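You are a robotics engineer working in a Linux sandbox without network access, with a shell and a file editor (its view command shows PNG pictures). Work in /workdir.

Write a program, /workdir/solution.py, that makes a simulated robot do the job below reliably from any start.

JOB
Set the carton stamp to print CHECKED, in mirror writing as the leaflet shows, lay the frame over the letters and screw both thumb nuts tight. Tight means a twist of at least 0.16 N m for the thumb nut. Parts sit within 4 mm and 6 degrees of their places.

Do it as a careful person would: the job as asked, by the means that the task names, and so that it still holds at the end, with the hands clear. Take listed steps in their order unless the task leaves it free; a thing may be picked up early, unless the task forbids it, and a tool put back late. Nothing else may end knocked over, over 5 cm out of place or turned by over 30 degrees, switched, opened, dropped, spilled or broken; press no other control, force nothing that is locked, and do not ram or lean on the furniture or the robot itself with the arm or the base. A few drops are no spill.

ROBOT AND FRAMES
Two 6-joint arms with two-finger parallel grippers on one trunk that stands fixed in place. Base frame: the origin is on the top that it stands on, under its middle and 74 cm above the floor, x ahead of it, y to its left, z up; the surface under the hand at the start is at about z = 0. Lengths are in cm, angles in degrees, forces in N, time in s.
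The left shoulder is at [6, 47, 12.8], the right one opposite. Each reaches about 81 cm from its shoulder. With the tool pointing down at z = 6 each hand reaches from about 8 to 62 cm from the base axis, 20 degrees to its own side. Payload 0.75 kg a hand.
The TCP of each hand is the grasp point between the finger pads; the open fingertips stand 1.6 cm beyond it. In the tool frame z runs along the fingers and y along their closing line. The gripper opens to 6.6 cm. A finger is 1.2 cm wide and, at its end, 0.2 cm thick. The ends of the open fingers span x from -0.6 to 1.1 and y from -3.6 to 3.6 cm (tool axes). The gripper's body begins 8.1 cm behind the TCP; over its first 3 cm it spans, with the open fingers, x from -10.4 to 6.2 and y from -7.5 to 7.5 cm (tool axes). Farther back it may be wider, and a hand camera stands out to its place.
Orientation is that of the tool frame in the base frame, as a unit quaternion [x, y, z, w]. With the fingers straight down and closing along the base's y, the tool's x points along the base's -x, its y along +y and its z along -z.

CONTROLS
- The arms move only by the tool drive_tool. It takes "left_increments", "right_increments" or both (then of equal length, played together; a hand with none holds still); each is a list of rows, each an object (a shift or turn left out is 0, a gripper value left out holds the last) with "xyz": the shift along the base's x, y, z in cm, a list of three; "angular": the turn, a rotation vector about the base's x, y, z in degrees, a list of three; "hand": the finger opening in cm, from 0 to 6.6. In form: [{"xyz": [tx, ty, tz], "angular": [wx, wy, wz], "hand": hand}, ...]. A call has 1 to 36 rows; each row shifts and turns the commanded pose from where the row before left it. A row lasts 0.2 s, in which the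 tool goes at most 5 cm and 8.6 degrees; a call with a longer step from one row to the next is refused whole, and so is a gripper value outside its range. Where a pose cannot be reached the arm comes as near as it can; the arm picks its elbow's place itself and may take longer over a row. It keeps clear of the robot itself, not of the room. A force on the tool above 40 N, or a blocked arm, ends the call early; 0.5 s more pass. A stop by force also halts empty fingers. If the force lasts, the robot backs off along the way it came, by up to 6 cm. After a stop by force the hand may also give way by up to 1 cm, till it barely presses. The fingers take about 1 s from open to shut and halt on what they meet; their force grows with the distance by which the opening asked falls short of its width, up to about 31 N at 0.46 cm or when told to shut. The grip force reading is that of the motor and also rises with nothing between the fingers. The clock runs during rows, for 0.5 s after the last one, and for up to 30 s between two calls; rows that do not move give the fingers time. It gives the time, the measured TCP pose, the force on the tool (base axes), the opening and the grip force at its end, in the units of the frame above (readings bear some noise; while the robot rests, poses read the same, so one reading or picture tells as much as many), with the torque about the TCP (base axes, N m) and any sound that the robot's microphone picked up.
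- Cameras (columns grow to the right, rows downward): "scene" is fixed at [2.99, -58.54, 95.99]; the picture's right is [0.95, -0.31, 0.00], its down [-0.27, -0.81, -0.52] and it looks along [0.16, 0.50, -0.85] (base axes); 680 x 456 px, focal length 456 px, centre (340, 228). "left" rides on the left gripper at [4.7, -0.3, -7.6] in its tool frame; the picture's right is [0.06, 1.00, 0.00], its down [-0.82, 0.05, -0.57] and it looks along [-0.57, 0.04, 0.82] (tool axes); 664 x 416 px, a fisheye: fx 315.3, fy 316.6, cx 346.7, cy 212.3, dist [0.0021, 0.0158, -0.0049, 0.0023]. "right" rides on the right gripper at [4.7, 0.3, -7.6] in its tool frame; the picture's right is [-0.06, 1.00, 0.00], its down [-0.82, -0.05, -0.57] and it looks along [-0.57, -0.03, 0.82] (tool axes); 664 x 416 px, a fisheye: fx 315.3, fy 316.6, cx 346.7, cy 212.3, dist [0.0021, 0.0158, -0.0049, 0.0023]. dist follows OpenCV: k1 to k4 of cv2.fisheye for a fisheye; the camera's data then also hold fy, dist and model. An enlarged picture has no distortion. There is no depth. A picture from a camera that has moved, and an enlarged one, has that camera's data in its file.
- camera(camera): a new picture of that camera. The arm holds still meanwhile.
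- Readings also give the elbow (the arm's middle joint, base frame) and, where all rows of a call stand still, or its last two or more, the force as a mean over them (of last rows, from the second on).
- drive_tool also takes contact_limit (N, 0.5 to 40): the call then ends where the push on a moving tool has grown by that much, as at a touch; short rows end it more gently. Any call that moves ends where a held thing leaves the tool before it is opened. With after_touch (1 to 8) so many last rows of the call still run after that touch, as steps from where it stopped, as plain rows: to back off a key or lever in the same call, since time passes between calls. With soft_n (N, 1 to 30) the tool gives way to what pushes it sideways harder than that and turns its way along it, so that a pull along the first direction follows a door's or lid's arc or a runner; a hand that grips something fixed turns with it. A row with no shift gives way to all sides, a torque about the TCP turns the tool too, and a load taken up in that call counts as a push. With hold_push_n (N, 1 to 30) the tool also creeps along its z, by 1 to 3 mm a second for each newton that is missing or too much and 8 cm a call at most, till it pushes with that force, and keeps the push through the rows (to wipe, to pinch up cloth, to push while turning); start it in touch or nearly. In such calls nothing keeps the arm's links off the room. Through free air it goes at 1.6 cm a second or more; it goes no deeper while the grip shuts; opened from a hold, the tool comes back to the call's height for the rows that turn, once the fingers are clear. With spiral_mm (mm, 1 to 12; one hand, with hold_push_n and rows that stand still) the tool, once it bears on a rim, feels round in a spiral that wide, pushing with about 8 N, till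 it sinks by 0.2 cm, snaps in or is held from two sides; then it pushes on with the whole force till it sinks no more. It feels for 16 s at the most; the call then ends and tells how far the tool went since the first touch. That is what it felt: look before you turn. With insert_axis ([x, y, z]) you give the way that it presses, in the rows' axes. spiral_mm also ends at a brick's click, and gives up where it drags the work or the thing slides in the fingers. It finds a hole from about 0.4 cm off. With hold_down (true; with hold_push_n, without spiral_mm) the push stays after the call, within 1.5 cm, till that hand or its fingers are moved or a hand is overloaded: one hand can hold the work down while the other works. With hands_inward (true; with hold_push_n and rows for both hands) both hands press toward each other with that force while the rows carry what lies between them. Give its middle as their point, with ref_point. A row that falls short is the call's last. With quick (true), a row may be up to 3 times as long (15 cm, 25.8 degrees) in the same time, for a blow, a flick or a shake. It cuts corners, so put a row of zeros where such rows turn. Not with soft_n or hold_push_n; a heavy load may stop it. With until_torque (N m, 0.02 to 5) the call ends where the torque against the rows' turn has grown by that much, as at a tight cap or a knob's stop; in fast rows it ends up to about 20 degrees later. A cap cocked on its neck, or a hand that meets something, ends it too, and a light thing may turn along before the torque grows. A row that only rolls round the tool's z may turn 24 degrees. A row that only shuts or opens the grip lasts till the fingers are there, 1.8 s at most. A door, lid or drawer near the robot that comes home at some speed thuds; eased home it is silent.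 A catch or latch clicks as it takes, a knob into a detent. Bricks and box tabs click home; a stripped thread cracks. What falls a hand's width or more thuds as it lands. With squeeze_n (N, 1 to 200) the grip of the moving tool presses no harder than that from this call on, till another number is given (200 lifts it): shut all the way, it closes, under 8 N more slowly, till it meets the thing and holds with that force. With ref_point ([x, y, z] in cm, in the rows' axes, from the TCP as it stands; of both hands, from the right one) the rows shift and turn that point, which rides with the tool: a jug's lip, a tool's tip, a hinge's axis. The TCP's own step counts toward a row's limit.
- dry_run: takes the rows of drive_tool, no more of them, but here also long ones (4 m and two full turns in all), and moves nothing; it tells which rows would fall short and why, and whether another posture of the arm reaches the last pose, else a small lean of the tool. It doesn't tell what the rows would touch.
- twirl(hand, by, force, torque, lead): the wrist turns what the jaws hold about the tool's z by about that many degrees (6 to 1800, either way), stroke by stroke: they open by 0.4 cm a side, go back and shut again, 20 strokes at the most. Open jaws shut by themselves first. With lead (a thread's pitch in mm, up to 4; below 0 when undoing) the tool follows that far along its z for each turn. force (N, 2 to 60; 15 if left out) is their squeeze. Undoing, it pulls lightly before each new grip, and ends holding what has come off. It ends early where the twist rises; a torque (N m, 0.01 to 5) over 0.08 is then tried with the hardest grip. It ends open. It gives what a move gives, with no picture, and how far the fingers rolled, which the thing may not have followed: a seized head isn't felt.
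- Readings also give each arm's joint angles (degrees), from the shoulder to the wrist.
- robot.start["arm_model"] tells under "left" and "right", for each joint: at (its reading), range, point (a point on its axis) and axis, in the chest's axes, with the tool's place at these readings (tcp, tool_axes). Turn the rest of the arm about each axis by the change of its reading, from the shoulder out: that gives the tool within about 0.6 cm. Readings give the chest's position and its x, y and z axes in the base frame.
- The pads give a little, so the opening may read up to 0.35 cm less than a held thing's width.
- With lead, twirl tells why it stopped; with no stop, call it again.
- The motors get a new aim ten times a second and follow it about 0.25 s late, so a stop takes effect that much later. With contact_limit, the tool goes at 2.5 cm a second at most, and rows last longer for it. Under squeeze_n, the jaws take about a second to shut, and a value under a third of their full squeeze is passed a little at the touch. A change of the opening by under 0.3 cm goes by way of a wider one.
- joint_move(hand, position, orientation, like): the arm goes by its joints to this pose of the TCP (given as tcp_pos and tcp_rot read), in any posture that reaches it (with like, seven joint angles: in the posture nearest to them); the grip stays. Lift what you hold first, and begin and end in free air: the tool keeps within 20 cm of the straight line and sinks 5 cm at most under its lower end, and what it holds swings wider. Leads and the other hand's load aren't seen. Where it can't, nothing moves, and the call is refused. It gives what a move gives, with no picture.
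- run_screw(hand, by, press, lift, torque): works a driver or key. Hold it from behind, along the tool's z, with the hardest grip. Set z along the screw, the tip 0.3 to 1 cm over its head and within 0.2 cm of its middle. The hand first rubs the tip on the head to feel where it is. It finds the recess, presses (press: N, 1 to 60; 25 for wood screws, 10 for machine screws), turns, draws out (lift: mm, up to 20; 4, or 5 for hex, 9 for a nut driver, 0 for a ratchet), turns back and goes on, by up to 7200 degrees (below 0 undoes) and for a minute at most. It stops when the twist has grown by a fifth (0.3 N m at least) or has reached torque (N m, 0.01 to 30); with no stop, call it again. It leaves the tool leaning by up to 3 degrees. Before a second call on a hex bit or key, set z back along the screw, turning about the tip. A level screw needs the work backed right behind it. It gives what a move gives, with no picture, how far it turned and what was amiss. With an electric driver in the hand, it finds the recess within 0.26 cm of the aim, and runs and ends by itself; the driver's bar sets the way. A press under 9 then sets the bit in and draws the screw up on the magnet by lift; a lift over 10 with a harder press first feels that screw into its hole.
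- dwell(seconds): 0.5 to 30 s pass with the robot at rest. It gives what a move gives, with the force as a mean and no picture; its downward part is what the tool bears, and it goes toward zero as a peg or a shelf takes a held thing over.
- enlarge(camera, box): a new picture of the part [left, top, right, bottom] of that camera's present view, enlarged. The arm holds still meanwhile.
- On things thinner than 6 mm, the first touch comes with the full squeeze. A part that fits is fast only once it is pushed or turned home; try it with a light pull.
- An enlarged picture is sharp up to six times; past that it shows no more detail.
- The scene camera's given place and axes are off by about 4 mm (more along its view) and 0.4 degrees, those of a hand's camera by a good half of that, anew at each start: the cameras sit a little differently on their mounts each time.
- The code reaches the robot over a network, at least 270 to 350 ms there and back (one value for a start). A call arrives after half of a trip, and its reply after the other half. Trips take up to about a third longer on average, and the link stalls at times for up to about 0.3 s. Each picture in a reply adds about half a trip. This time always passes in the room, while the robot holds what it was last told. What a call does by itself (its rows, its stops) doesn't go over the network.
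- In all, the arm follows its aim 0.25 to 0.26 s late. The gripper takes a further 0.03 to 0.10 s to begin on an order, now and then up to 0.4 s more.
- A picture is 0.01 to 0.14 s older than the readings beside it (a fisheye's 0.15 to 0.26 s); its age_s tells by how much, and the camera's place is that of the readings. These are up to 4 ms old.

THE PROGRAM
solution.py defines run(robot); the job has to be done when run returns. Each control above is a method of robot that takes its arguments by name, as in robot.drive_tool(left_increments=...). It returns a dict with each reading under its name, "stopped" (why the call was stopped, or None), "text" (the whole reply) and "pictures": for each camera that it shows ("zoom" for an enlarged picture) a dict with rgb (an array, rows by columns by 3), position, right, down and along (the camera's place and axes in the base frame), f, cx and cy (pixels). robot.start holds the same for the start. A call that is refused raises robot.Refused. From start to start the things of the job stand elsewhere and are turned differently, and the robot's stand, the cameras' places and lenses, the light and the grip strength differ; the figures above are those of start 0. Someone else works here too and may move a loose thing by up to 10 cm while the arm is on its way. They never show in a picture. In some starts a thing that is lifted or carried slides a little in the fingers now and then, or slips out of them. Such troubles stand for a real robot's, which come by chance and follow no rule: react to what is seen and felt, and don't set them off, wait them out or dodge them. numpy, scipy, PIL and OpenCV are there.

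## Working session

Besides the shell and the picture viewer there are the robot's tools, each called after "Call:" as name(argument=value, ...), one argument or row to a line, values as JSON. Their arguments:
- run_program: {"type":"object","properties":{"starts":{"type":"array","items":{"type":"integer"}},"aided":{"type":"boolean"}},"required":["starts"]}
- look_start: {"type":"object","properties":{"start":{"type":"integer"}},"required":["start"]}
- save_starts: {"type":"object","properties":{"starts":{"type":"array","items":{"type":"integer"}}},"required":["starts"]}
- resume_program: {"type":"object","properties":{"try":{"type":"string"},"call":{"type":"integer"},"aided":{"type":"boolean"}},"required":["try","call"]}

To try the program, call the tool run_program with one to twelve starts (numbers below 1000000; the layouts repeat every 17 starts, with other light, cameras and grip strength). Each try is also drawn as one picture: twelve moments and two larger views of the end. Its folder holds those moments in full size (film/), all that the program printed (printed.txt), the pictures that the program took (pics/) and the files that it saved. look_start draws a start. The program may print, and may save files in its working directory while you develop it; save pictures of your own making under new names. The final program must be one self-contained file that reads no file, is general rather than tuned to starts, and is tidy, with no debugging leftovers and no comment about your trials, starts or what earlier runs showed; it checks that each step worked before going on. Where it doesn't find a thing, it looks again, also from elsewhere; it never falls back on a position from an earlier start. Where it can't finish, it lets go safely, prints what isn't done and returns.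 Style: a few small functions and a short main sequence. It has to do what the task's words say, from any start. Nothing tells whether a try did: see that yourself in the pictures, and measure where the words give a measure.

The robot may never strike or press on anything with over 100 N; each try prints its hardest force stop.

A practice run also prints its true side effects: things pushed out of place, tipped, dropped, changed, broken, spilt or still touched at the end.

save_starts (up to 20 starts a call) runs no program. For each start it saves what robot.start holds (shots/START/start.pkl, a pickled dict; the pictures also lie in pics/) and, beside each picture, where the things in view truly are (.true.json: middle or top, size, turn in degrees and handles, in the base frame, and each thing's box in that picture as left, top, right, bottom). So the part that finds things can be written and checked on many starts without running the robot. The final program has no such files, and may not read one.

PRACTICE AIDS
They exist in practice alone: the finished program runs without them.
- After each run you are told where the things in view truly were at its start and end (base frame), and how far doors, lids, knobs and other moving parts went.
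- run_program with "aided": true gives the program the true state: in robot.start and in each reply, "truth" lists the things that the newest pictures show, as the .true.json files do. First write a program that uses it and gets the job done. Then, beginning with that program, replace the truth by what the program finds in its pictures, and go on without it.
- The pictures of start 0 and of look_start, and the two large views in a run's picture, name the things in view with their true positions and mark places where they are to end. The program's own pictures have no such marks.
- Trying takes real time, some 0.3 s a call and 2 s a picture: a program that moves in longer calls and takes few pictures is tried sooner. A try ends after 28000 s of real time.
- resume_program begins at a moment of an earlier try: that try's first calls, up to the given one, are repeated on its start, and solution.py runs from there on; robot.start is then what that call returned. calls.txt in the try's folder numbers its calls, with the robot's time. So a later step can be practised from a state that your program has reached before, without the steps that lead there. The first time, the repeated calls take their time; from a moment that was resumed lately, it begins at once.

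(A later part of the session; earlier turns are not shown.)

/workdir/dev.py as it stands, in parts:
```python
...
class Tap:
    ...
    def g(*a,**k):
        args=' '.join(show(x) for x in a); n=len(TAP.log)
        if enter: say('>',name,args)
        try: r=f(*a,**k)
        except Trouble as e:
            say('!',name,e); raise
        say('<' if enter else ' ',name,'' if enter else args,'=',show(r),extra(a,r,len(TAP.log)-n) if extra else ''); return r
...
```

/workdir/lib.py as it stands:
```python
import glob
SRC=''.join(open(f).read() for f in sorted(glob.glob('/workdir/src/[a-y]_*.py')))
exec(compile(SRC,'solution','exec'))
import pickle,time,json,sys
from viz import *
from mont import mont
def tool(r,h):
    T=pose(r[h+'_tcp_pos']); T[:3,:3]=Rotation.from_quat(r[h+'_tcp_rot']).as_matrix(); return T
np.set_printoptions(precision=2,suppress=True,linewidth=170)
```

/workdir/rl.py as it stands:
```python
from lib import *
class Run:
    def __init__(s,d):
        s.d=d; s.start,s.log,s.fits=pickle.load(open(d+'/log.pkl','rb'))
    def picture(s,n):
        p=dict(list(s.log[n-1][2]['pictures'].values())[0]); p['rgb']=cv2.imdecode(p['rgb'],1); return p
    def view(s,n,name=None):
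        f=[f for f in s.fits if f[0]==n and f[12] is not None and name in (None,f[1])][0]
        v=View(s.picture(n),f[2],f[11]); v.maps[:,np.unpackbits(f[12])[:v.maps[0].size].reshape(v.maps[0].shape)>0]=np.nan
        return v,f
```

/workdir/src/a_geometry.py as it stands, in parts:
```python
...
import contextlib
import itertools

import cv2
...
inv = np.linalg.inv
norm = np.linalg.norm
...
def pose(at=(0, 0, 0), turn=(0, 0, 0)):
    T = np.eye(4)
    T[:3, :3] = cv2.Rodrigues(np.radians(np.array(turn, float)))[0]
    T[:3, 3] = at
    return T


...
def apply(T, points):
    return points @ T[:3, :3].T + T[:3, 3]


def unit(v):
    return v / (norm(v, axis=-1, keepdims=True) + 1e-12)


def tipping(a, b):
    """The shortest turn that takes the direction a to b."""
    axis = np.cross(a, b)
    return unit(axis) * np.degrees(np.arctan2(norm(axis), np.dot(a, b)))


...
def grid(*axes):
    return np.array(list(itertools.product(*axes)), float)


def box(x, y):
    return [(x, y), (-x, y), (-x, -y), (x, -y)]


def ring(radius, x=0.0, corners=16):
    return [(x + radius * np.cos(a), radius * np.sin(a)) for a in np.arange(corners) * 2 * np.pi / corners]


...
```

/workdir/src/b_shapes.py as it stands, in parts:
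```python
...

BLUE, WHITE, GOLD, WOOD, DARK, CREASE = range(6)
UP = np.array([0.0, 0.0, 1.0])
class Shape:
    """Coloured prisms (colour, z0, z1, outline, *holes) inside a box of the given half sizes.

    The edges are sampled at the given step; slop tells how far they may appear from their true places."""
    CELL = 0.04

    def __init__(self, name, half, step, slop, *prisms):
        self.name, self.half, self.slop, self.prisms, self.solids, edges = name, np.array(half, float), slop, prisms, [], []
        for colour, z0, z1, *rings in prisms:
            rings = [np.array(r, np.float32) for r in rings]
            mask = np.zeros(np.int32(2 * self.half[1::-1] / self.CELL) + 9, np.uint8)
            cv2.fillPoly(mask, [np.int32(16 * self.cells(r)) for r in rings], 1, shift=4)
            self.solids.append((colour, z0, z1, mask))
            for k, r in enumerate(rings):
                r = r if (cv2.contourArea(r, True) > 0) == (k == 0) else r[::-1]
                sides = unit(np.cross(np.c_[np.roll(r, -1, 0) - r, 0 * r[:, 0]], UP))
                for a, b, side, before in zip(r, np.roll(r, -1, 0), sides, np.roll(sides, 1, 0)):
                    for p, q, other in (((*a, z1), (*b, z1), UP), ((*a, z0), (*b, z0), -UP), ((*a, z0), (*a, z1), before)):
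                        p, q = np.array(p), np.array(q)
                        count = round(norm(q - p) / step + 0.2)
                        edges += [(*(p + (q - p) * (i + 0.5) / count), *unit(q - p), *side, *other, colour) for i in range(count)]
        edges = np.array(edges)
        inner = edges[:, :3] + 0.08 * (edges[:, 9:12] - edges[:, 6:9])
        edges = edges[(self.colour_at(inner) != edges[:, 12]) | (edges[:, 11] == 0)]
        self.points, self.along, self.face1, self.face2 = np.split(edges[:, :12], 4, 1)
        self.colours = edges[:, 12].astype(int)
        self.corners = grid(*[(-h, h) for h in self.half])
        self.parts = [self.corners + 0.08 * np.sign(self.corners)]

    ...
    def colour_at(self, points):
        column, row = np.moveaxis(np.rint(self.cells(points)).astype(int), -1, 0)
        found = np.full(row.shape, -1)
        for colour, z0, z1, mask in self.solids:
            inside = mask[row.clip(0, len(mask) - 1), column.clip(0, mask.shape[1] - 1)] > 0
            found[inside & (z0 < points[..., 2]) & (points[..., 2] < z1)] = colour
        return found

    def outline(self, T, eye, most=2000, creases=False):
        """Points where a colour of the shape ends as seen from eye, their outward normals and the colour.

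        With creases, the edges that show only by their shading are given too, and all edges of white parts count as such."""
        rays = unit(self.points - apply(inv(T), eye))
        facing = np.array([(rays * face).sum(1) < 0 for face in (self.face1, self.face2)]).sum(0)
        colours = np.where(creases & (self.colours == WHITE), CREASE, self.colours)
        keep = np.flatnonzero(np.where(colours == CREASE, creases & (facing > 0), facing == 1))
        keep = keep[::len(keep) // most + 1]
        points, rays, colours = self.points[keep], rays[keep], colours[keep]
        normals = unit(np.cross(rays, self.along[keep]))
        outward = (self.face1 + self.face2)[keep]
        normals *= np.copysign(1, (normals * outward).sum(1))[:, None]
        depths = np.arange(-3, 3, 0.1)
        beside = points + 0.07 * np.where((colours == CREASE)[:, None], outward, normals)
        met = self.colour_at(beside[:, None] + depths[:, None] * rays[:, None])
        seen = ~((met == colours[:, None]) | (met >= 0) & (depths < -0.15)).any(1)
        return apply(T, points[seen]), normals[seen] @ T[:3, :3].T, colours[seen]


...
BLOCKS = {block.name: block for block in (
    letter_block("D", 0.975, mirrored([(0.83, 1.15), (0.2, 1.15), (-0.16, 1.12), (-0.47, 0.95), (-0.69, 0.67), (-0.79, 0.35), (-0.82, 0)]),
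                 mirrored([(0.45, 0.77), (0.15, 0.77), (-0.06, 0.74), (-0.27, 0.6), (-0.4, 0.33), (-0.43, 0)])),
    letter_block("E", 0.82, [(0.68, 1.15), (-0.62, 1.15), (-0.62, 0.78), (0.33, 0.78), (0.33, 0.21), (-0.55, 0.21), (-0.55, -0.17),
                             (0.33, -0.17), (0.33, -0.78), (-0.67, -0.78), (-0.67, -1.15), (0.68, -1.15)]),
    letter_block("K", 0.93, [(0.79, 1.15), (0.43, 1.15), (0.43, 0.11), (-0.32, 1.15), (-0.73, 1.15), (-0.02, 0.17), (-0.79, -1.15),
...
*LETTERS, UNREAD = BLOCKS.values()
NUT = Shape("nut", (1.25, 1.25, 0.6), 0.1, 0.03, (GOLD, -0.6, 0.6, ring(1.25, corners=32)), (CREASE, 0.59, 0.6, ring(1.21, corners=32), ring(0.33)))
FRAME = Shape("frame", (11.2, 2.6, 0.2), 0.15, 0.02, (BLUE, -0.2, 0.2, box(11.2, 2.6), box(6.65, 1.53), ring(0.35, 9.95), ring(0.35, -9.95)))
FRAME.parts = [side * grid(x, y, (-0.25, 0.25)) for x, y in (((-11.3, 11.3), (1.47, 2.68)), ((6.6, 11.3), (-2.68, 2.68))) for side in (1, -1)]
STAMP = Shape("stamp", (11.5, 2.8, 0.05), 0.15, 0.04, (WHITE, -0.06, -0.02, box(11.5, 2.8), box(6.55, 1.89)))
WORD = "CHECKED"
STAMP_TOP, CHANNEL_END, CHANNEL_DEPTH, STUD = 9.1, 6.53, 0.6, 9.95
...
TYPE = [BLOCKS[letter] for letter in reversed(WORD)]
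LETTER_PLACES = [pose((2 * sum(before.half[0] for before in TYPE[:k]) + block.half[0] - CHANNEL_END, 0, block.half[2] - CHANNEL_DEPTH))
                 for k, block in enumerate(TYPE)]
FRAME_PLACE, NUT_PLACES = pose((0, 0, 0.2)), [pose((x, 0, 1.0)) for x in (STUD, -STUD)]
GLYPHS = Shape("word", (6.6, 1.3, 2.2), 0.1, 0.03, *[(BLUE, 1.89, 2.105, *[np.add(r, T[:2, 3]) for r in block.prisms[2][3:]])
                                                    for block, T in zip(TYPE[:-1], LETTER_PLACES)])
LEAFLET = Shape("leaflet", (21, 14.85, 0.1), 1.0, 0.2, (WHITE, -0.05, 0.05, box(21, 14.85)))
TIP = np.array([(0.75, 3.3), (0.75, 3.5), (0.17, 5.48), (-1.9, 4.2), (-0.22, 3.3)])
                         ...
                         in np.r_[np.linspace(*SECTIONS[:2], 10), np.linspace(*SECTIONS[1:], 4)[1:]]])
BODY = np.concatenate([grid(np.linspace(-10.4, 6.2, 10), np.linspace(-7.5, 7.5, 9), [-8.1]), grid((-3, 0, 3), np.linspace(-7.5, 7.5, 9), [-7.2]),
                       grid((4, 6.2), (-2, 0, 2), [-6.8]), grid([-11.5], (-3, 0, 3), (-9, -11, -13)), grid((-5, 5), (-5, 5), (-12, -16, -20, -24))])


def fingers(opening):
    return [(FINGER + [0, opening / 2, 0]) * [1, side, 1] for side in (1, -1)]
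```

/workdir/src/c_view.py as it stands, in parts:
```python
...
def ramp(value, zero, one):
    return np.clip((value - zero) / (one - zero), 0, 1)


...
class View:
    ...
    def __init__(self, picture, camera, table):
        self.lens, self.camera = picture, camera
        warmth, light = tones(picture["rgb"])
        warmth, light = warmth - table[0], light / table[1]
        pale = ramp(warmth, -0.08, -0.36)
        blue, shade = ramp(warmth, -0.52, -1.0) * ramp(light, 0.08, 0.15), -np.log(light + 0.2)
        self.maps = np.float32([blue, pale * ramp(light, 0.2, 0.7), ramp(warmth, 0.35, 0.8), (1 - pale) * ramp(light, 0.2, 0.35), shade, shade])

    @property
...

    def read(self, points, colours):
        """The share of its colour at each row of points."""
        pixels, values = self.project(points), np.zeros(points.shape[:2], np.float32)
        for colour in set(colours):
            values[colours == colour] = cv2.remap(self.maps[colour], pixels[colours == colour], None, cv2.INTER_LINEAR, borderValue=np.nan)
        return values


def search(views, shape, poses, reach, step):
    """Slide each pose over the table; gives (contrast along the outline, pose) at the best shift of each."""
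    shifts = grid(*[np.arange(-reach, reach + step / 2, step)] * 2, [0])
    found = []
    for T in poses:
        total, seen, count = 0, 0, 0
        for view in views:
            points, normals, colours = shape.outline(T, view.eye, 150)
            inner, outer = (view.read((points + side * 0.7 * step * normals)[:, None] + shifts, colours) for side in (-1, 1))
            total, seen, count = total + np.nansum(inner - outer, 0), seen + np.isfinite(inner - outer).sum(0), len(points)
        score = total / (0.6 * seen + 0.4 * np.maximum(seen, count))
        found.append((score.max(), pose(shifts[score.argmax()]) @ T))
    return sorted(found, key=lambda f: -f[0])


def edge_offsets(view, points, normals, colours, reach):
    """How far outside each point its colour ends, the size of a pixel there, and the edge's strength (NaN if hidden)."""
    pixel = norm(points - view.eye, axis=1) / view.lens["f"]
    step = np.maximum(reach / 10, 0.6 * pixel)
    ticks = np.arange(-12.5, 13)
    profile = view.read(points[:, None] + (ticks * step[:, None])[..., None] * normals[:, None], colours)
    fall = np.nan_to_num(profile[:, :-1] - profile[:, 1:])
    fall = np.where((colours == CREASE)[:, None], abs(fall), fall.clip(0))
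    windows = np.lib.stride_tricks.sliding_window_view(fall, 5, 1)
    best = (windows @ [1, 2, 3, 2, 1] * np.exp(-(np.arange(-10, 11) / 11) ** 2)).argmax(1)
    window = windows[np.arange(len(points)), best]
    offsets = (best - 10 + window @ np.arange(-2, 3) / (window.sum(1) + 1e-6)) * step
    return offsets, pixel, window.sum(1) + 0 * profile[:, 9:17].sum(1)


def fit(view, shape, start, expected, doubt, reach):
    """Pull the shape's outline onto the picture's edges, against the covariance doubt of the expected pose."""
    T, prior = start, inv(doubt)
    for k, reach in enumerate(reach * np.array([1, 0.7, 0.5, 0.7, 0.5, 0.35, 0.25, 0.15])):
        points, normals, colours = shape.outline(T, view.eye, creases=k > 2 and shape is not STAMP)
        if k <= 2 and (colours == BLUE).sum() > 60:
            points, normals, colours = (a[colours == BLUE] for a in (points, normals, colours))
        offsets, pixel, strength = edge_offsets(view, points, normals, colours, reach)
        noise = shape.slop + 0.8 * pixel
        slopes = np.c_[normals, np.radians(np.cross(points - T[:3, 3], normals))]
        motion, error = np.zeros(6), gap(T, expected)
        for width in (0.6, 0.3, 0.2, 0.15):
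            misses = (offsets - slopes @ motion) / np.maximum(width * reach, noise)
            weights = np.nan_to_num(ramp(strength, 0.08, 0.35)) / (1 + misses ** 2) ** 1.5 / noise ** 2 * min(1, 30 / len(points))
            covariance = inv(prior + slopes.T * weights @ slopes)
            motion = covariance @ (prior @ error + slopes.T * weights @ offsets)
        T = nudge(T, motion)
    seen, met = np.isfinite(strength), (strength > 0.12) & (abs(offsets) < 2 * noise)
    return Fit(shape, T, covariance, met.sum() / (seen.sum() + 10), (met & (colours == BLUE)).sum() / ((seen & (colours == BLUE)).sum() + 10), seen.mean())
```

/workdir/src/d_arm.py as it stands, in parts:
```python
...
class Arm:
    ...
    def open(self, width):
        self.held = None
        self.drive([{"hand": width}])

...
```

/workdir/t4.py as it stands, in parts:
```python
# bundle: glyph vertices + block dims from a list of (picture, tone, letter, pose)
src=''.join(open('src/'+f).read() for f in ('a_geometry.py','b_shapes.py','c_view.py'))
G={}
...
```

View /workdir/v/a.png

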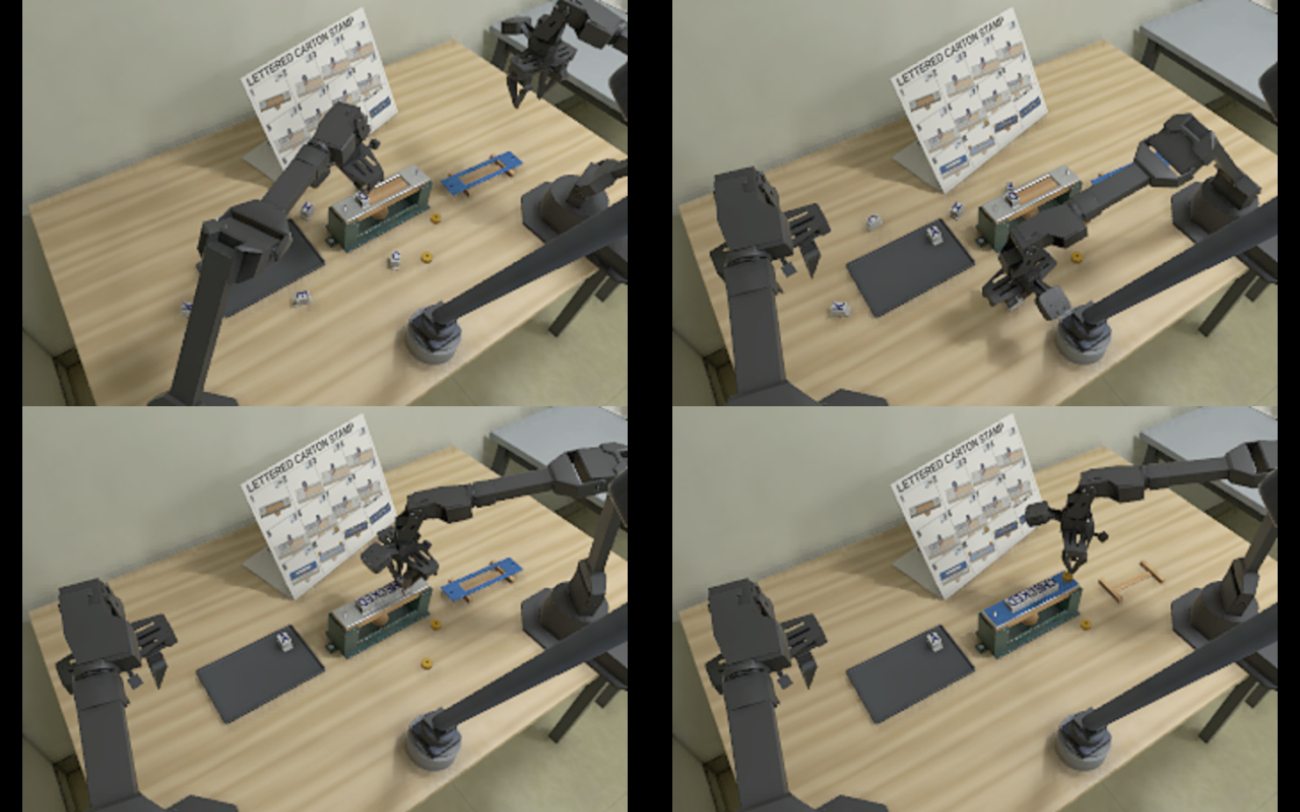

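```bash
cd /workdir; cat > ed.py <<'E'
def sub(path,*pairs):
    p='/workdir/src/'+path; s=open(p).read()
    for a,b in zip(pairs[::2],pairs[1::2]):
        assert s.count(a)==1,(path,s.count(a),a[:70]); s=s.replace(a,b)
    open(p,'w').write(s)
E
python3 - <<'E'
from ed import sub
sub('a_geometry.py','import itertools\n','import functools\nimport itertools\n')
sub('b_shapes.py',
'BLUE, WHITE, GOLD, WOOD, DARK, CREASE = range(6)','# CREASE and RIM are edges that show only as a change of brightness or of hue, either way.\nBLUE, WHITE, GOLD, WOOD, DARK, CREASE, RIM = range(7)',
'''    The edges are sampled at the given step; slop tells how far they may appear from their true places."""''',
'''    The edges are sampled at the given step; slop tells how far they may appear from their true places.
    The prisms in blank have no edges of their own and only hide others."""''',
'def __init__(self, name, half, step, slop, *prisms):','def __init__(self, name, half, step, slop, *prisms, blank=()):',
'''        for colour, z0, z1, *rings in prisms:
''','''        for number, (colour, z0, z1, *rings) in enumerate((*prisms, *blank)):
''',
'for k, r in enumerate(rings):','for k, r in enumerate(rings if number < len(prisms) else ()):',
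'''        With creases, the edges that show only by their shading are given too, and all edges of white parts count as such."""''',
'''        With creases, all edges of white and golden parts are given, as creases and rims."""''',
'''        colours = np.where(creases & (self.colours == WHITE), CREASE, self.colours)
        keep = np.flatnonzero(np.where(colours == CREASE, creases & (facing > 0), facing == 1))
''','''        colours = np.array([BLUE, CREASE, RIM, WOOD, DARK])[self.colours] if creases else self.colours
        sharp = (colours >= CREASE) & ((self.face1 * self.face2).sum(1) < 0.5)
        keep = np.flatnonzero((facing == 1) | (facing == 2) & sharp)
''',
'np.where((colours == CREASE)[:, None], outward, normals)','np.where((colours >= CREASE)[:, None], outward, normals)',
'(GOLD, -0.6, 0.6, ring(1.25, corners=32)), (CREASE, 0.59, 0.6, ring(1.21, corners=32), ring(0.33)))','(GOLD, -0.6, 0.6, ring(1.23, corners=32), ring(0.33)))',
'''STAMP = Shape("stamp", (11.5, 2.8, 0.05), 0.15, 0.04, (WHITE, -0.06, -0.02, box(11.5, 2.8), box(6.55, 1.89)))
''','',
'''GLYPHS = Shape("word", (6.6, 1.3, 2.2), 0.1, 0.03, *[(BLUE, 1.89, 2.105, *[np.add(r, T[:2, 3]) for r in block.prisms[2][3:]])
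                                                    for block, T in zip(TYPE[:-1], LETTER_PLACES)])
''','',
'''BODY = np.concatenate([grid(np.linspace(-10.4, 6.2, 10), np.linspace(-7.5, 7.5, 9), [-8.1]), grid((-3, 0, 3), np.linspace(-7.5, 7.5, 9), [-7.2]),
                       grid((4, 6.2), (-2, 0, 2), [-6.8]),''','''BODY = np.concatenate([grid(np.linspace(-10.4, -3, 6), (-3.5, 0, 3.5), [-8.1]), grid((-3.2, 0, 3.2), np.linspace(-7.5, 7.5, 11), (-7.2, -10)),
                       grid((4, 6.2), (-2, 0, 2), [-6.8]),''',
'''def fingers(opening):''','''@functools.cache
def stamp_shape(letters=0, framed=False):
    """The stamp's face with so many letters in it. The last letter has play, so it is no landmark."""
    face = (BLUE, 0, 0.4, *FRAME.prisms[0][3:]) if framed else (WHITE, -0.06, -0.02, box(11.5, 2.8), box(6.55, 1.89))
    glyphs = [(BLUE, 1.89, 2.105, *[np.add(r, T[:2, 3]) for r in block.prisms[2][3:]]) for block, T in zip(TYPE[:-1][:letters], LETTER_PLACES)]
    half = CHANNEL_END if letters == len(TYPE) else sum(block.half[0] for block in TYPE[:letters])
    row = [(WHITE, -0.6, top, np.add(box(half + 0.05, y), (half - CHANNEL_END, 0))) for top, y in ((-0.01, 1.88), (1.81, 1.39))]
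    return Shape("stamp", (11.5, 2.8, 2.2), 0.15, 0.035, face, *glyphs, blank=row if letters else ())


def fingers(opening):''')
sub('c_view.py',
'''        self.lens, self.camera = picture, camera
''','''        self.lens, self.camera, self.screen = picture, camera, None
''',
'''        pale = ramp(warmth, -0.08, -0.36)
        blue, shade = ramp(warmth, -0.52, -1.0) * ramp(light, 0.08, 0.15), -np.log(light + 0.2)
        self.maps = np.float32([blue, pale * ramp(light, 0.2, 0.7), ramp(warmth, 0.35, 0.8), (1 - pale) * ramp(light, 0.2, 0.35), shade, shade])
''','''        pale, gold = ramp(warmth, -0.08, -0.36), ramp(warmth, 0.35, 0.8)
        blue, shade = ramp(warmth, -0.52, -1.0) * ramp(light, 0.03, 0.06), -np.log(light + 0.2)
        self.maps = np.float32([blue, pale * ramp(light, 0.2, 0.7), gold, (1 - pale - gold) * ramp(light, 0.2, 0.35), shade, shade, warmth])
''',
'''    def read(self, points, colours):''','''    def outline(self, shape, T, **options):
        """The shape's outline, but for what lies behind the screen, a (shape, pose) in the foreground."""
        points, normals, colours = shape.outline(T, self.eye, **options)
        if self.screen is None:
            return points, normals, colours
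        rays = points[:, None] + np.arange(0.15, 4, 0.15)[:, None] * unit(self.eye - points)[:, None]
        seen = (self.screen[0].colour_at(apply(inv(self.screen[1]), rays)) < 0).all(1)
        return points[seen], normals[seen], colours[seen]

    def read(self, points, colours):''',
'shape.outline(T, view.eye, 150)','view.outline(shape, T, most=400 if shape.name == "stamp" else 150)',
'total / (0.6 * seen + 0.4 * np.maximum(seen, count))','total / (0.6 * seen + 0.4 * np.maximum(seen, min(count, 150)) + 1e-6)',
'np.where((colours == CREASE)[:, None], abs(fall), fall.clip(0))','np.where((colours >= CREASE)[:, None], abs(fall), fall.clip(0))',
'''shape.outline(T, view.eye, creases=k > 2 and shape is not STAMP)
        if k <= 2 and (colours == BLUE).sum() > 60:''','''view.outline(shape, T, creases=k > 2 and shape.name != "stamp")
        if k <= 2 and shape.name in BLOCKS and (colours == BLUE).sum() > 60:''',
'min(1, 30 / len(points))','30 / max(len(points), 30)')
E
cat > t16.py <<'E'
from rl import *
import collections
for R in (1.21,1.23):
  NUT=Shape("nut", (1.25, 1.25, 0.6), 0.1, 0.03, (GOLD, -0.6, 0.6, ring(R, corners=32), ring(0.33)))
  out=collections.defaultdict(list)
  for d in sorted(glob.glob('runs/012_*')):
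    r=Run(d)
    for f in r.fits:
        if f[1]=='nut' and f[0]>27 and f[12] is not None and r.log[f[0]-1][0]=='enlarge' and f[4]>.5:
            v,_=r.view(f[0],'nut'); g=fit(v,NUT,f[7],f[8],f[9],f[10]); q=r.log[f[0]-1][2]
            held=q['right_grip_width']<2.6
            out['held' if held else 'table' if g.pose[2,3]<1.2 else 'stud'].append((g.share,f[4],g.pose[2,3],g.pose[2,3]-f[3][2,3],norm(tipping(g.pose[:3,2],UP)),norm(tipping(f[3][:3,2],UP))))
  for k,l in out.items(): print(R,k,len(l),'mean',np.mean(l,0),'min',np.min(l,0),'sd',np.std(l,0))
b=[f[3][2,3] for d in glob.glob('runs/012_*') for r in [Run(d)] for f in r.fits if f[1] in 'DEKCH' and f[0]>27 and f[4]>.8 and f[3][2,3]<1.55 and r.log[f[0]-1][2]['right_grip_width']>3 and r.log[f[0]-1][2]['left_grip_width']>3]
print('blocks',np.mean(b),np.std(b),len(b))
E
python3 t16.py
```

```text
Traceback (most recent call last):
  File "/workdir/t16.py", line 11, in <module>
    held=q['right_grip_width']<2.6
         ~^^^^^^^^^^^^^^^^^^^^
KeyError: 'right_grip_width'
```

```bash
cd /workdir; cat >> rl.py <<'E'
    def last(s,n):
        return next(q for _,_,q in s.log[n-1::-1] if 'right_grip_width' in q)
E
sed -i "s/r.log\[f\[0\]-1\]\[2\]/r.last(f[0])/g" t16.py; python3 t16.py; python3 -c "
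from rl import *
r=Run('runs/012_start6'); print(r.log[459][2]['text'][:300]); print(r.log[460][2]['text']); print(r.log[458][2]['right_grip_width'],r.log[458][2]['right_finger_force'])"
```

```text
1.21 table 20 mean [0.94 0.86 0.7  0.24 1.5  2.39] min [ 0.92  0.78  0.31 -0.07  0.06  0.14] sd [0.01 0.04 0.15 0.11 1.21 1.38]
1.21 held 25 mean [0.92 0.8  9.1  0.1  1.03 0.95] min [0.89 0.59 3.22 0.02 0.25 0.13] sd [0.01 0.1  4.23 0.04 0.79 0.83]
1.21 stud 22 mean [0.92 0.71 9.63 0.14 0.44 0.76] min [0.86 0.62 1.89 0.04 0.2  0.09] sd [0.02 0.06 2.45 0.06 0.23 0.46]
1.23 table 20 mean [0.94 0.86 0.51 0.05 1.45 2.39] min [ 0.92  0.78  0.09 -0.28  0.23  0.14] sd [0.01 0.04 0.14 0.1  1.25 1.38]
1.23 held 25 mean [0.92 0.8  9.03 0.03 1.06 0.95] min [ 0.89  0.59  3.15 -0.08  0.16  0.13] sd [0.01 0.1  4.24 0.05 0.89 0.83]
1.23 stud 22 mean [0.92 0.71 9.56 0.07 0.42 0.76] min [ 0.87  0.62  1.71 -0.12  0.04  0.09] sd [0.02 0.06 2.49 0.07 0.26 0.46]
blocks 1.2504137833115567 0.17570336804739056 158
3.59 times; it has an f, cx and cy of its own
time_s: 726.5
left_tcp_pos: [23.72, 41.68, 26.71]
left_tcp_rot: [-0.01, 1.0, -0.016, -0.012]
left_contact_force: [-0.2, 0.2, -0.3]
left_moment: [0.0, -0.01, -0.02]
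left_grip_width: 4.3
left_finger_force: 0.0
left_joint angles: [14.4, -31.8, 0.0, 111.8, 2.2, 100.9, 15.9]
left_elbow: [-4.53, 49.77, 41.55]
right_tcp_pos: [14.09, -5.96, 5.01]
right_tcp_rot: [-0.557, 0.83, 0.001, -0.027]
right_contact_force: [0.7, 0.6, 0.8]
right_moment: [-0.07, -0.02, -0.02]
right_grip_width: 0.01
right_finger_force: 23.1
right_joint angles: [77.8, 20.3, 0.0, 97.4, 2.5, 64.5, 8.9]
right_elbow: [9.64, -31.39, 38.69]
right joints allow a turn about the tool's z of: [160.0, -180.0]
chest position: [0.01, 0.01, 12.81]
chest axes: [[1.0, 0.0, 0.0], [0.0, 1.0, 0.0], [0.0, 0.0, 1.0]]
stopped in row 1 (right hand): the held thing left the tool; the commanded pose is now the measured one
1.61 0.1
```

```bash
cd /workdir; for s in 6 10 16 9; do echo start $s; grep -E '> set_letter|> lay_frame|> screw_nut|press (right|left) 4' -A3 runs/012_start$s/trace.txt | grep -E '> set_letter|> lay_frame|> screw_nut|observe' | awk '{ if ($3==">") printf "\n%s:", $5; else printf " [%s %s %s %s]", $6,$7,$8,$10 }' | head -12 | tr '\n' '|'; echo; done; grep -E 'twirl right|check right nut' runs/012_start10/trace.txt | cut -c1-230 | sed 's/(9.95.*None//; s/(-9.95.*None//; s/the twist at the wrist rose to the torque asked for/TORQUE/'
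```

```text
start 6
|D: [(-4.87 -0.04 0.74 t0.2)]|E: [(-3.19 -0.01 0.68 t0.3)]|K:|K: [(-1.03 0.04 0.24 t14.4)]|C: [(0.43 0.04 0.58 t9.7)]|E: [(2.16 -0.05 0.70 t0.4)]|H: [(3.79 0.01 0.57 t2.8)]|C: [(5.37 -0.04 0.75 t2.4)]|frame: [(-0.00 -0.02 0.42 t0.1)]|nut:|nut: [(9.68 0.11 1.98 t0.4)] [(10.02 0.01 1.49 t1.4)]|
start 10
|D: [(-4.85 0.02 0.73 t0.4)]|E:|E: [(-3.38 0.03 0.70 t1.5)]|K: [(-0.91 -0.11 0.10 t5.2)]|C:|C: [(0.37 -0.04 0.59 t5.7)]|E: [(2.25 0.04 0.62 t22.6)]|H: [(4.03 0.02 0.98 t4.9)] [(3.80 0.00 0.82 t2.3)]|C: [(5.37 -0.04 0.80 t1.3)]|frame: [(-0.19 0.23 1.97 t1.1)] [(0.04 -0.10 0.59 t1.3)]|nut: [(9.84 0.05 1.77 t1.4)]|
start 16
|D: [(-5.02 -0.02 0.72 t0.4)]|E: [(-3.23 -0.00 0.71 t3.2)]|K: [(-0.95 0.07 0.46 t5.2)]|C: [(0.42 0.05 0.49 t1.7)]|E: [(1.95 -0.01 0.69 t1.4)]|H: [(3.86 -0.03 0.65 t0.4)]|C: [(4.95 -0.02 1.12 t7.5)] [(5.71 -0.00 0.47 t2.3)]|frame: [(-0.11 -0.00 1.19 t2.2)] [(-0.25 -0.04 1.20 t2.3)] [(0.19 -0.03 0.52 t1.1)]|nut:|nut:|nut:
start 9
|D:|D: [(-4.96 -0.02 0.70 t0.9)]|E: [(-3.37 0.01 0.72 t0.6)]|K: [(-1.48 0.05 0.86 t1.6)]|C: [(0.40 0.11 0.41 t12.6)]|C:|C:|C:|C:|C:|C:|
 584  982.3   twirl right 800 0.25 = None tool (30.09 -20.12 11.78 y147.5 t179.3) w 3.76 fingers rolled: 800.0 strokes: 6
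 593 1046.6   twirl right 800 0.25 = None tool (30.06 -20.04 11.63 y146.8 t179.3) w 3.83 fingers rolled: 800.0 strokes: 6
 602 1125.6   twirl right 800 0.25 = TORQUE tool (30.01 -20.17 11.70 y-130.0 t178.8) w 5.74 fingers rolled: 710.0 strokes: 7
 609 1150.3   twirl right 800 0.25 = TORQUE tool (29.27 -20.68 11.58 y-148.9 t177.4) w 3.81 fingers rolled: 68.0 strokes: 2
 616 1177.3   twirl right 800 0.25 = TORQUE tool (29.85 -19.62 11.32 y129.1 t178.6) w 3.79 fingers rolled: 106.0 strokes: 3
 688 1347.3   twirl right 800 0.25 = None tool (30.13 -0.36 12.23 y161.7 t179.6) w 3.77 fingers rolled: 800.0 strokes: 6
 696 1425.0   twirl right 800 0.25 = None tool (30.02 -0.21 11.13 y90.9 t178.6) w 6.58 fingers rolled: 690.0 strokes: 5
 709 1514.2   twirl right 800 0.25 = the grip shut on nothing tool (28.58 -0.52 11.73 y-167.7 t177.4) w 0.00 fingers rolled: 755.0 strokes: 6
 717 1544.6   twirl right 800 0.25 = the grip shut on nothing tool (29.46 0.79 12.54 y169.1 t179.5) w 0.00 fingers rolled: 61.0 strokes: 2
 731 1592.0   twirl right 800 0.25 = TORQUE tool (30.19 -0.19 11.45 y-132.2 t178.9) w 3.75 fingers rolled: 205.0 strokes: 4
 743 1663.9   twirl right 800 0.25 = the force on the tool changed by as much as was asked; the commanded pose is now the measured one tool (29.77 0.03 11.25 y-0.3 t179.9) w 6.60 fingers rolled: 150.0 strokes: 3
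 754 1709.0   twirl right 800 0.25 = TORQUE tool (30.21 -0.30 11.52 y-163.8 t178.6) w 3.85 fingers rolled: 244.0 strokes: 4
 766 1760.6   twirl right 800 0.25 = TORQUE tool (30.31 -0.26 11.75 y165.3 t179.4) w 5.75 fingers rolled: 247.0 strokes: 4
```

```bash
cd /workdir; sed -n '521,527p' runs/012_start6/calls.txt | cut -c1-160; cat > solution.py <<'E'
import numpy as np
from scipy.spatial.transform import Rotation
def run(robot):
    S={'r':robot.start}; out=open('trace.txt','w')
    def say(*a): print(*a,file=out,flush=True)
    def drive(rows,**k):
        S['r']=robot.drive_tool(right_increments=rows,**k); return S['r']
    def state(tag,look=False):
        r=S['r']; s='%s t%.0f pos %s j6 %.1f w %.2f g %.1f F %s M %s %s'%(tag,r['time_s'],r['right_tcp_pos'],r['right_joint angles'][6],r['right_grip_width'],r['right_finger_force'],r['right_contact_force'],r['right_moment'],(r['stopped'] or '')[-110:-45])
        s+=' '.join(l for l in r['text'].split('\n') if not l.startswith(('left','right','time_s','chest','stopped')))
        if look:
            t=robot.camera(camera='right').get('truth'); s+='\n     '+str([x for x in t if 'nut' in str(x)][:2] if look==2 else [{k:v for k,v in x.items() if k not in('box','size','name','handles')} for x in t if 'nut' in str(x) and '-2' in str(x)][:1])
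        say(s)
    def roll(angle,step,**k):
        z=Rotation.from_quat(S['r']['right_tcp_rot']).as_matrix()[:,2]; n=int(np.ceil(abs(angle)/step))
        return drive([{'angular':(z*angle/n).tolist()}]*n,**k)
    drive([{}]); state('start',2)
    for k in range(10):
        drive([{'hand':3.6}],squeeze_n=200); roll(-150-S['r']['right_joint angles'][6],23); state('back')
        drive([{'hand':0}],squeeze_n=12); state('shut')
        r=roll(300,15,until_torque=0.08); state('turn',1)
        if r['stopped']: break
    for tq in (0.12,0.2,0.25,0.25,0.35,0.5):
        drive([{'hand':3.6}],squeeze_n=200); roll(-50-S['r']['right_joint angles'][6],23); state('back')
        drive([{'hand':0}]); state('shut')
        roll(108,3,until_torque=tq); state('tight %.2f'%tq,1)
    drive([{'hand':3.6}]); state('end',2)
E
```

```text
521 825.1 s drive_tool
522 826.1 s drive_tool
523 826.5 s enlarge
524 828.1 s drive_tool
525 881.6 s twirl
526 883.1 s drive_tool
527 884.5 s drive_tool
```

Call:
resume_program(
  try="012_start6",
  call=524,
  aided=true,
)

```text
start 6: the program ran to its end; ended at 1039 s after 84 calls; force stops 0; side effects: none; picture: runs/013_start6/film.png
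truly, at the start (base frame, cm): letter d block middle [17.5, 2.6, 1.3], turned -86.0 degrees; letter e block middle [44.9, -6.1, 1.3], turned -93.0 degrees; letter k block middle [30.6, 28.2, 1.7], turned -77.0 degrees; letter c block middle [49.0, 9.2, 1.3], turned -53.0 degrees; letter e block middle [39.1, -6.2, 1.3], turned -49.0 degrees; letter h block middle [22.2, 22.8, 1.3], turned 118.0 degrees; letter c block middle [41.3, -16.5, 1.3], turned -25.0 degrees; type frame middle [39.4, -46.7, 1.6], turned -127.0 degrees; thumb nut middle [20.7, -18.5, 0.6], turned 72.0 degrees; thumb nut middle [39.4, -23.4, 0.6], turned -89.0 degrees; carton stamp middle [30.0, -15.0, 5.8], turned -90.0 degrees; letter a block middle [35.3, 10.2, 1.7], turned -91.0 degrees; type tray middle [31.8, 18.0, 0.5], turned -89.0 degrees; stamp leaflet middle [61.3, -16.8, 13.3], turned -95.0 degrees; frame rest middle [39.4, -46.7, 0.7], turned -127.0 degrees
truly, at the end (base frame, cm): letter d block middle [30.0, -9.4, 9.8], turned -90.0 degrees; letter e block middle [30.0, -11.2, 9.8], turned -90.0 degrees; letter k block middle [30.0, -13.0, 9.8], turned -90.0 degrees; letter c block middle [30.0, -20.3, 9.8], turned -90.0 degrees; letter e block middle [30.0, -16.5, 9.8], turned -90.0 degrees; letter h block middle [30.0, -18.4, 9.8], turned 90.0 degrees; letter c block middle [30.0, -14.8, 9.8], turned -90.0 degrees; type frame middle [30.1, -14.4, 11.1], turned 90.0 degrees; thumb nut middle [20.7, -18.5, 0.6], turned 72.0 degrees; thumb nut middle [39.4, -23.4, 0.6], turned -89.0 degrees; carton stamp middle [30.0, -15.0, 5.8], turned -90.0 degrees; frame rest middle [39.4, -46.7, 0.7], turned -127.0 degrees; stamp leaflet middle [61.3, -16.8, 13.3], turned -95.0 degrees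; type tray middle [32.1, 18.2, 0.5], turned -89.0 degrees; letter a block middle [35.4, 10.5, 1.7], turned -91.0 degrees
```

```bash
cd /workdir; cut -c1-260 runs/013_start6/trace.txt | sed -n '1,11p;42,50p'
```

```text
start t822 pos [33.13, -27.05, 22.76] j6 8.3 w 3.99 g 0.1 F [0.5, 2.6, 0.6] M [-0.07, 0.07, -0.01] 
     [{'name': 'thumb nut', 'centre': [20.7, -18.5, 0.6], 'size': [2.5, 2.5, 1.2], 'yaw': 72.0, 'tilt': 0, 'foot_top_z': [0.0, 1.2]}, {'name': 'thumb nut', 'centre': [39.4, -23.4, 0.6], 'size': [2.5, 2.5, 1.2], 'yaw': -89.0, 'tilt': 0, 'foot_top_z': [0.0, 1.2]
back t826 pos [33.05, -27.28, 22.83] j6 -150.2 w 3.64 g 0.0 F [-1.5, -1.2, -0.9] M [0.06, -0.05, -0.01] 
shut t829 pos [33.03, -27.2, 22.83] j6 -150.3 w 0.03 g 0.0 F [-2.3, -0.9, -1.2] M [0.03, -0.05, -0.04] 
turn t834 pos [33.33, -27.04, 22.59] j6 148.6 w 0.03 g 0.1 F [2.3, 1.4, 1.2] M [-0.04, 0.08, 0.0] 
     [{'centre': [39.4, -23.4, 0.6], 'yaw': -89.0, 'tilt': 0, 'foot_top_z': [0.0, 1.2]}]
back t839 pos [33.32, -27.11, 22.65] j6 -149.2 w 3.65 g 0.1 F [2.1, 0.9, 0.9] M [-0.03, 0.01, 0.01] 
shut t842 pos [33.28, -27.13, 22.61] j6 -149.5 w 0.00 g 24.9 F [1.0, 0.4, 0.2] M [-0.02, 0.06, -0.02] 
turn t847 pos [33.35, -27.09, 22.65] j6 149.7 w 0.00 g 24.5 F [2.6, 1.4, 1.9] M [-0.01, 0.08, 0.0] 
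     [{'centre': [39.4, -23.4, 0.6], 'yaw': -89.0, 'tilt': 0, 'foot_top_z': [0.0, 1.2]}]
back t853 pos [33.3, -27.02, 22.51] j6 -149.0 w 3.59 g 0.0 F [2.1, 1.0, 1.0] M [-0.06, 0.06, 0.02] 
     [{'centre': [39.4, -23.4, 0.6], 'yaw': -89.0, 'tilt': 0, 'foot_top_z': [0.0, 1.2]}]
back t960 pos [33.08, -27.19, 22.83] j6 -49.4 w 3.60 g 0.1 F [-1.7, -0.6, -0.6] M [0.01, -0.06, 0.0] 
shut t961 pos [33.09, -27.19, 22.83] j6 -49.3 w 0.01 g 25.0 F [-0.2, -0.2, -0.1] M [0.02, 0.04, 0.0] 
tight 0.12 t969 pos [33.07, -27.15, 22.82] j6 58.4 w 0.01 g 24.3 F [-1.8, -1.4, -1.3] M [0.06, -0.05, -0.04] 
     [{'centre': [39.4, -23.4, 0.6], 'yaw': -89.0, 'tilt': 0, 'foot_top_z': [0.0, 1.2]}]
back t973 pos [32.97, -27.1, 22.9] j6 -49.7 w 3.59 g 0.1 F [-2.3, -0.6, -1.4] M [0.03, -0.09, -0.02] 
shut t974 pos [33.02, -27.13, 22.92] j6 -49.9 w 0.00 g 25.3 F [-1.4, -1.2, -0.7] M [-0.02, 0.03, 0.01] 
tight 0.20 t982 pos [32.94, -27.17, 22.97] j6 58.0 w 0.00 g 24.9 F [-1.5, -0.3, -0.3] M [-0.04, 0.02, 0.0] 
     [{'centre': [39.4, -23.4, 0.6], 'yaw': -89.0, 'tilt': 0, 'foot_top_z': [0.0, 1.2]}]
```

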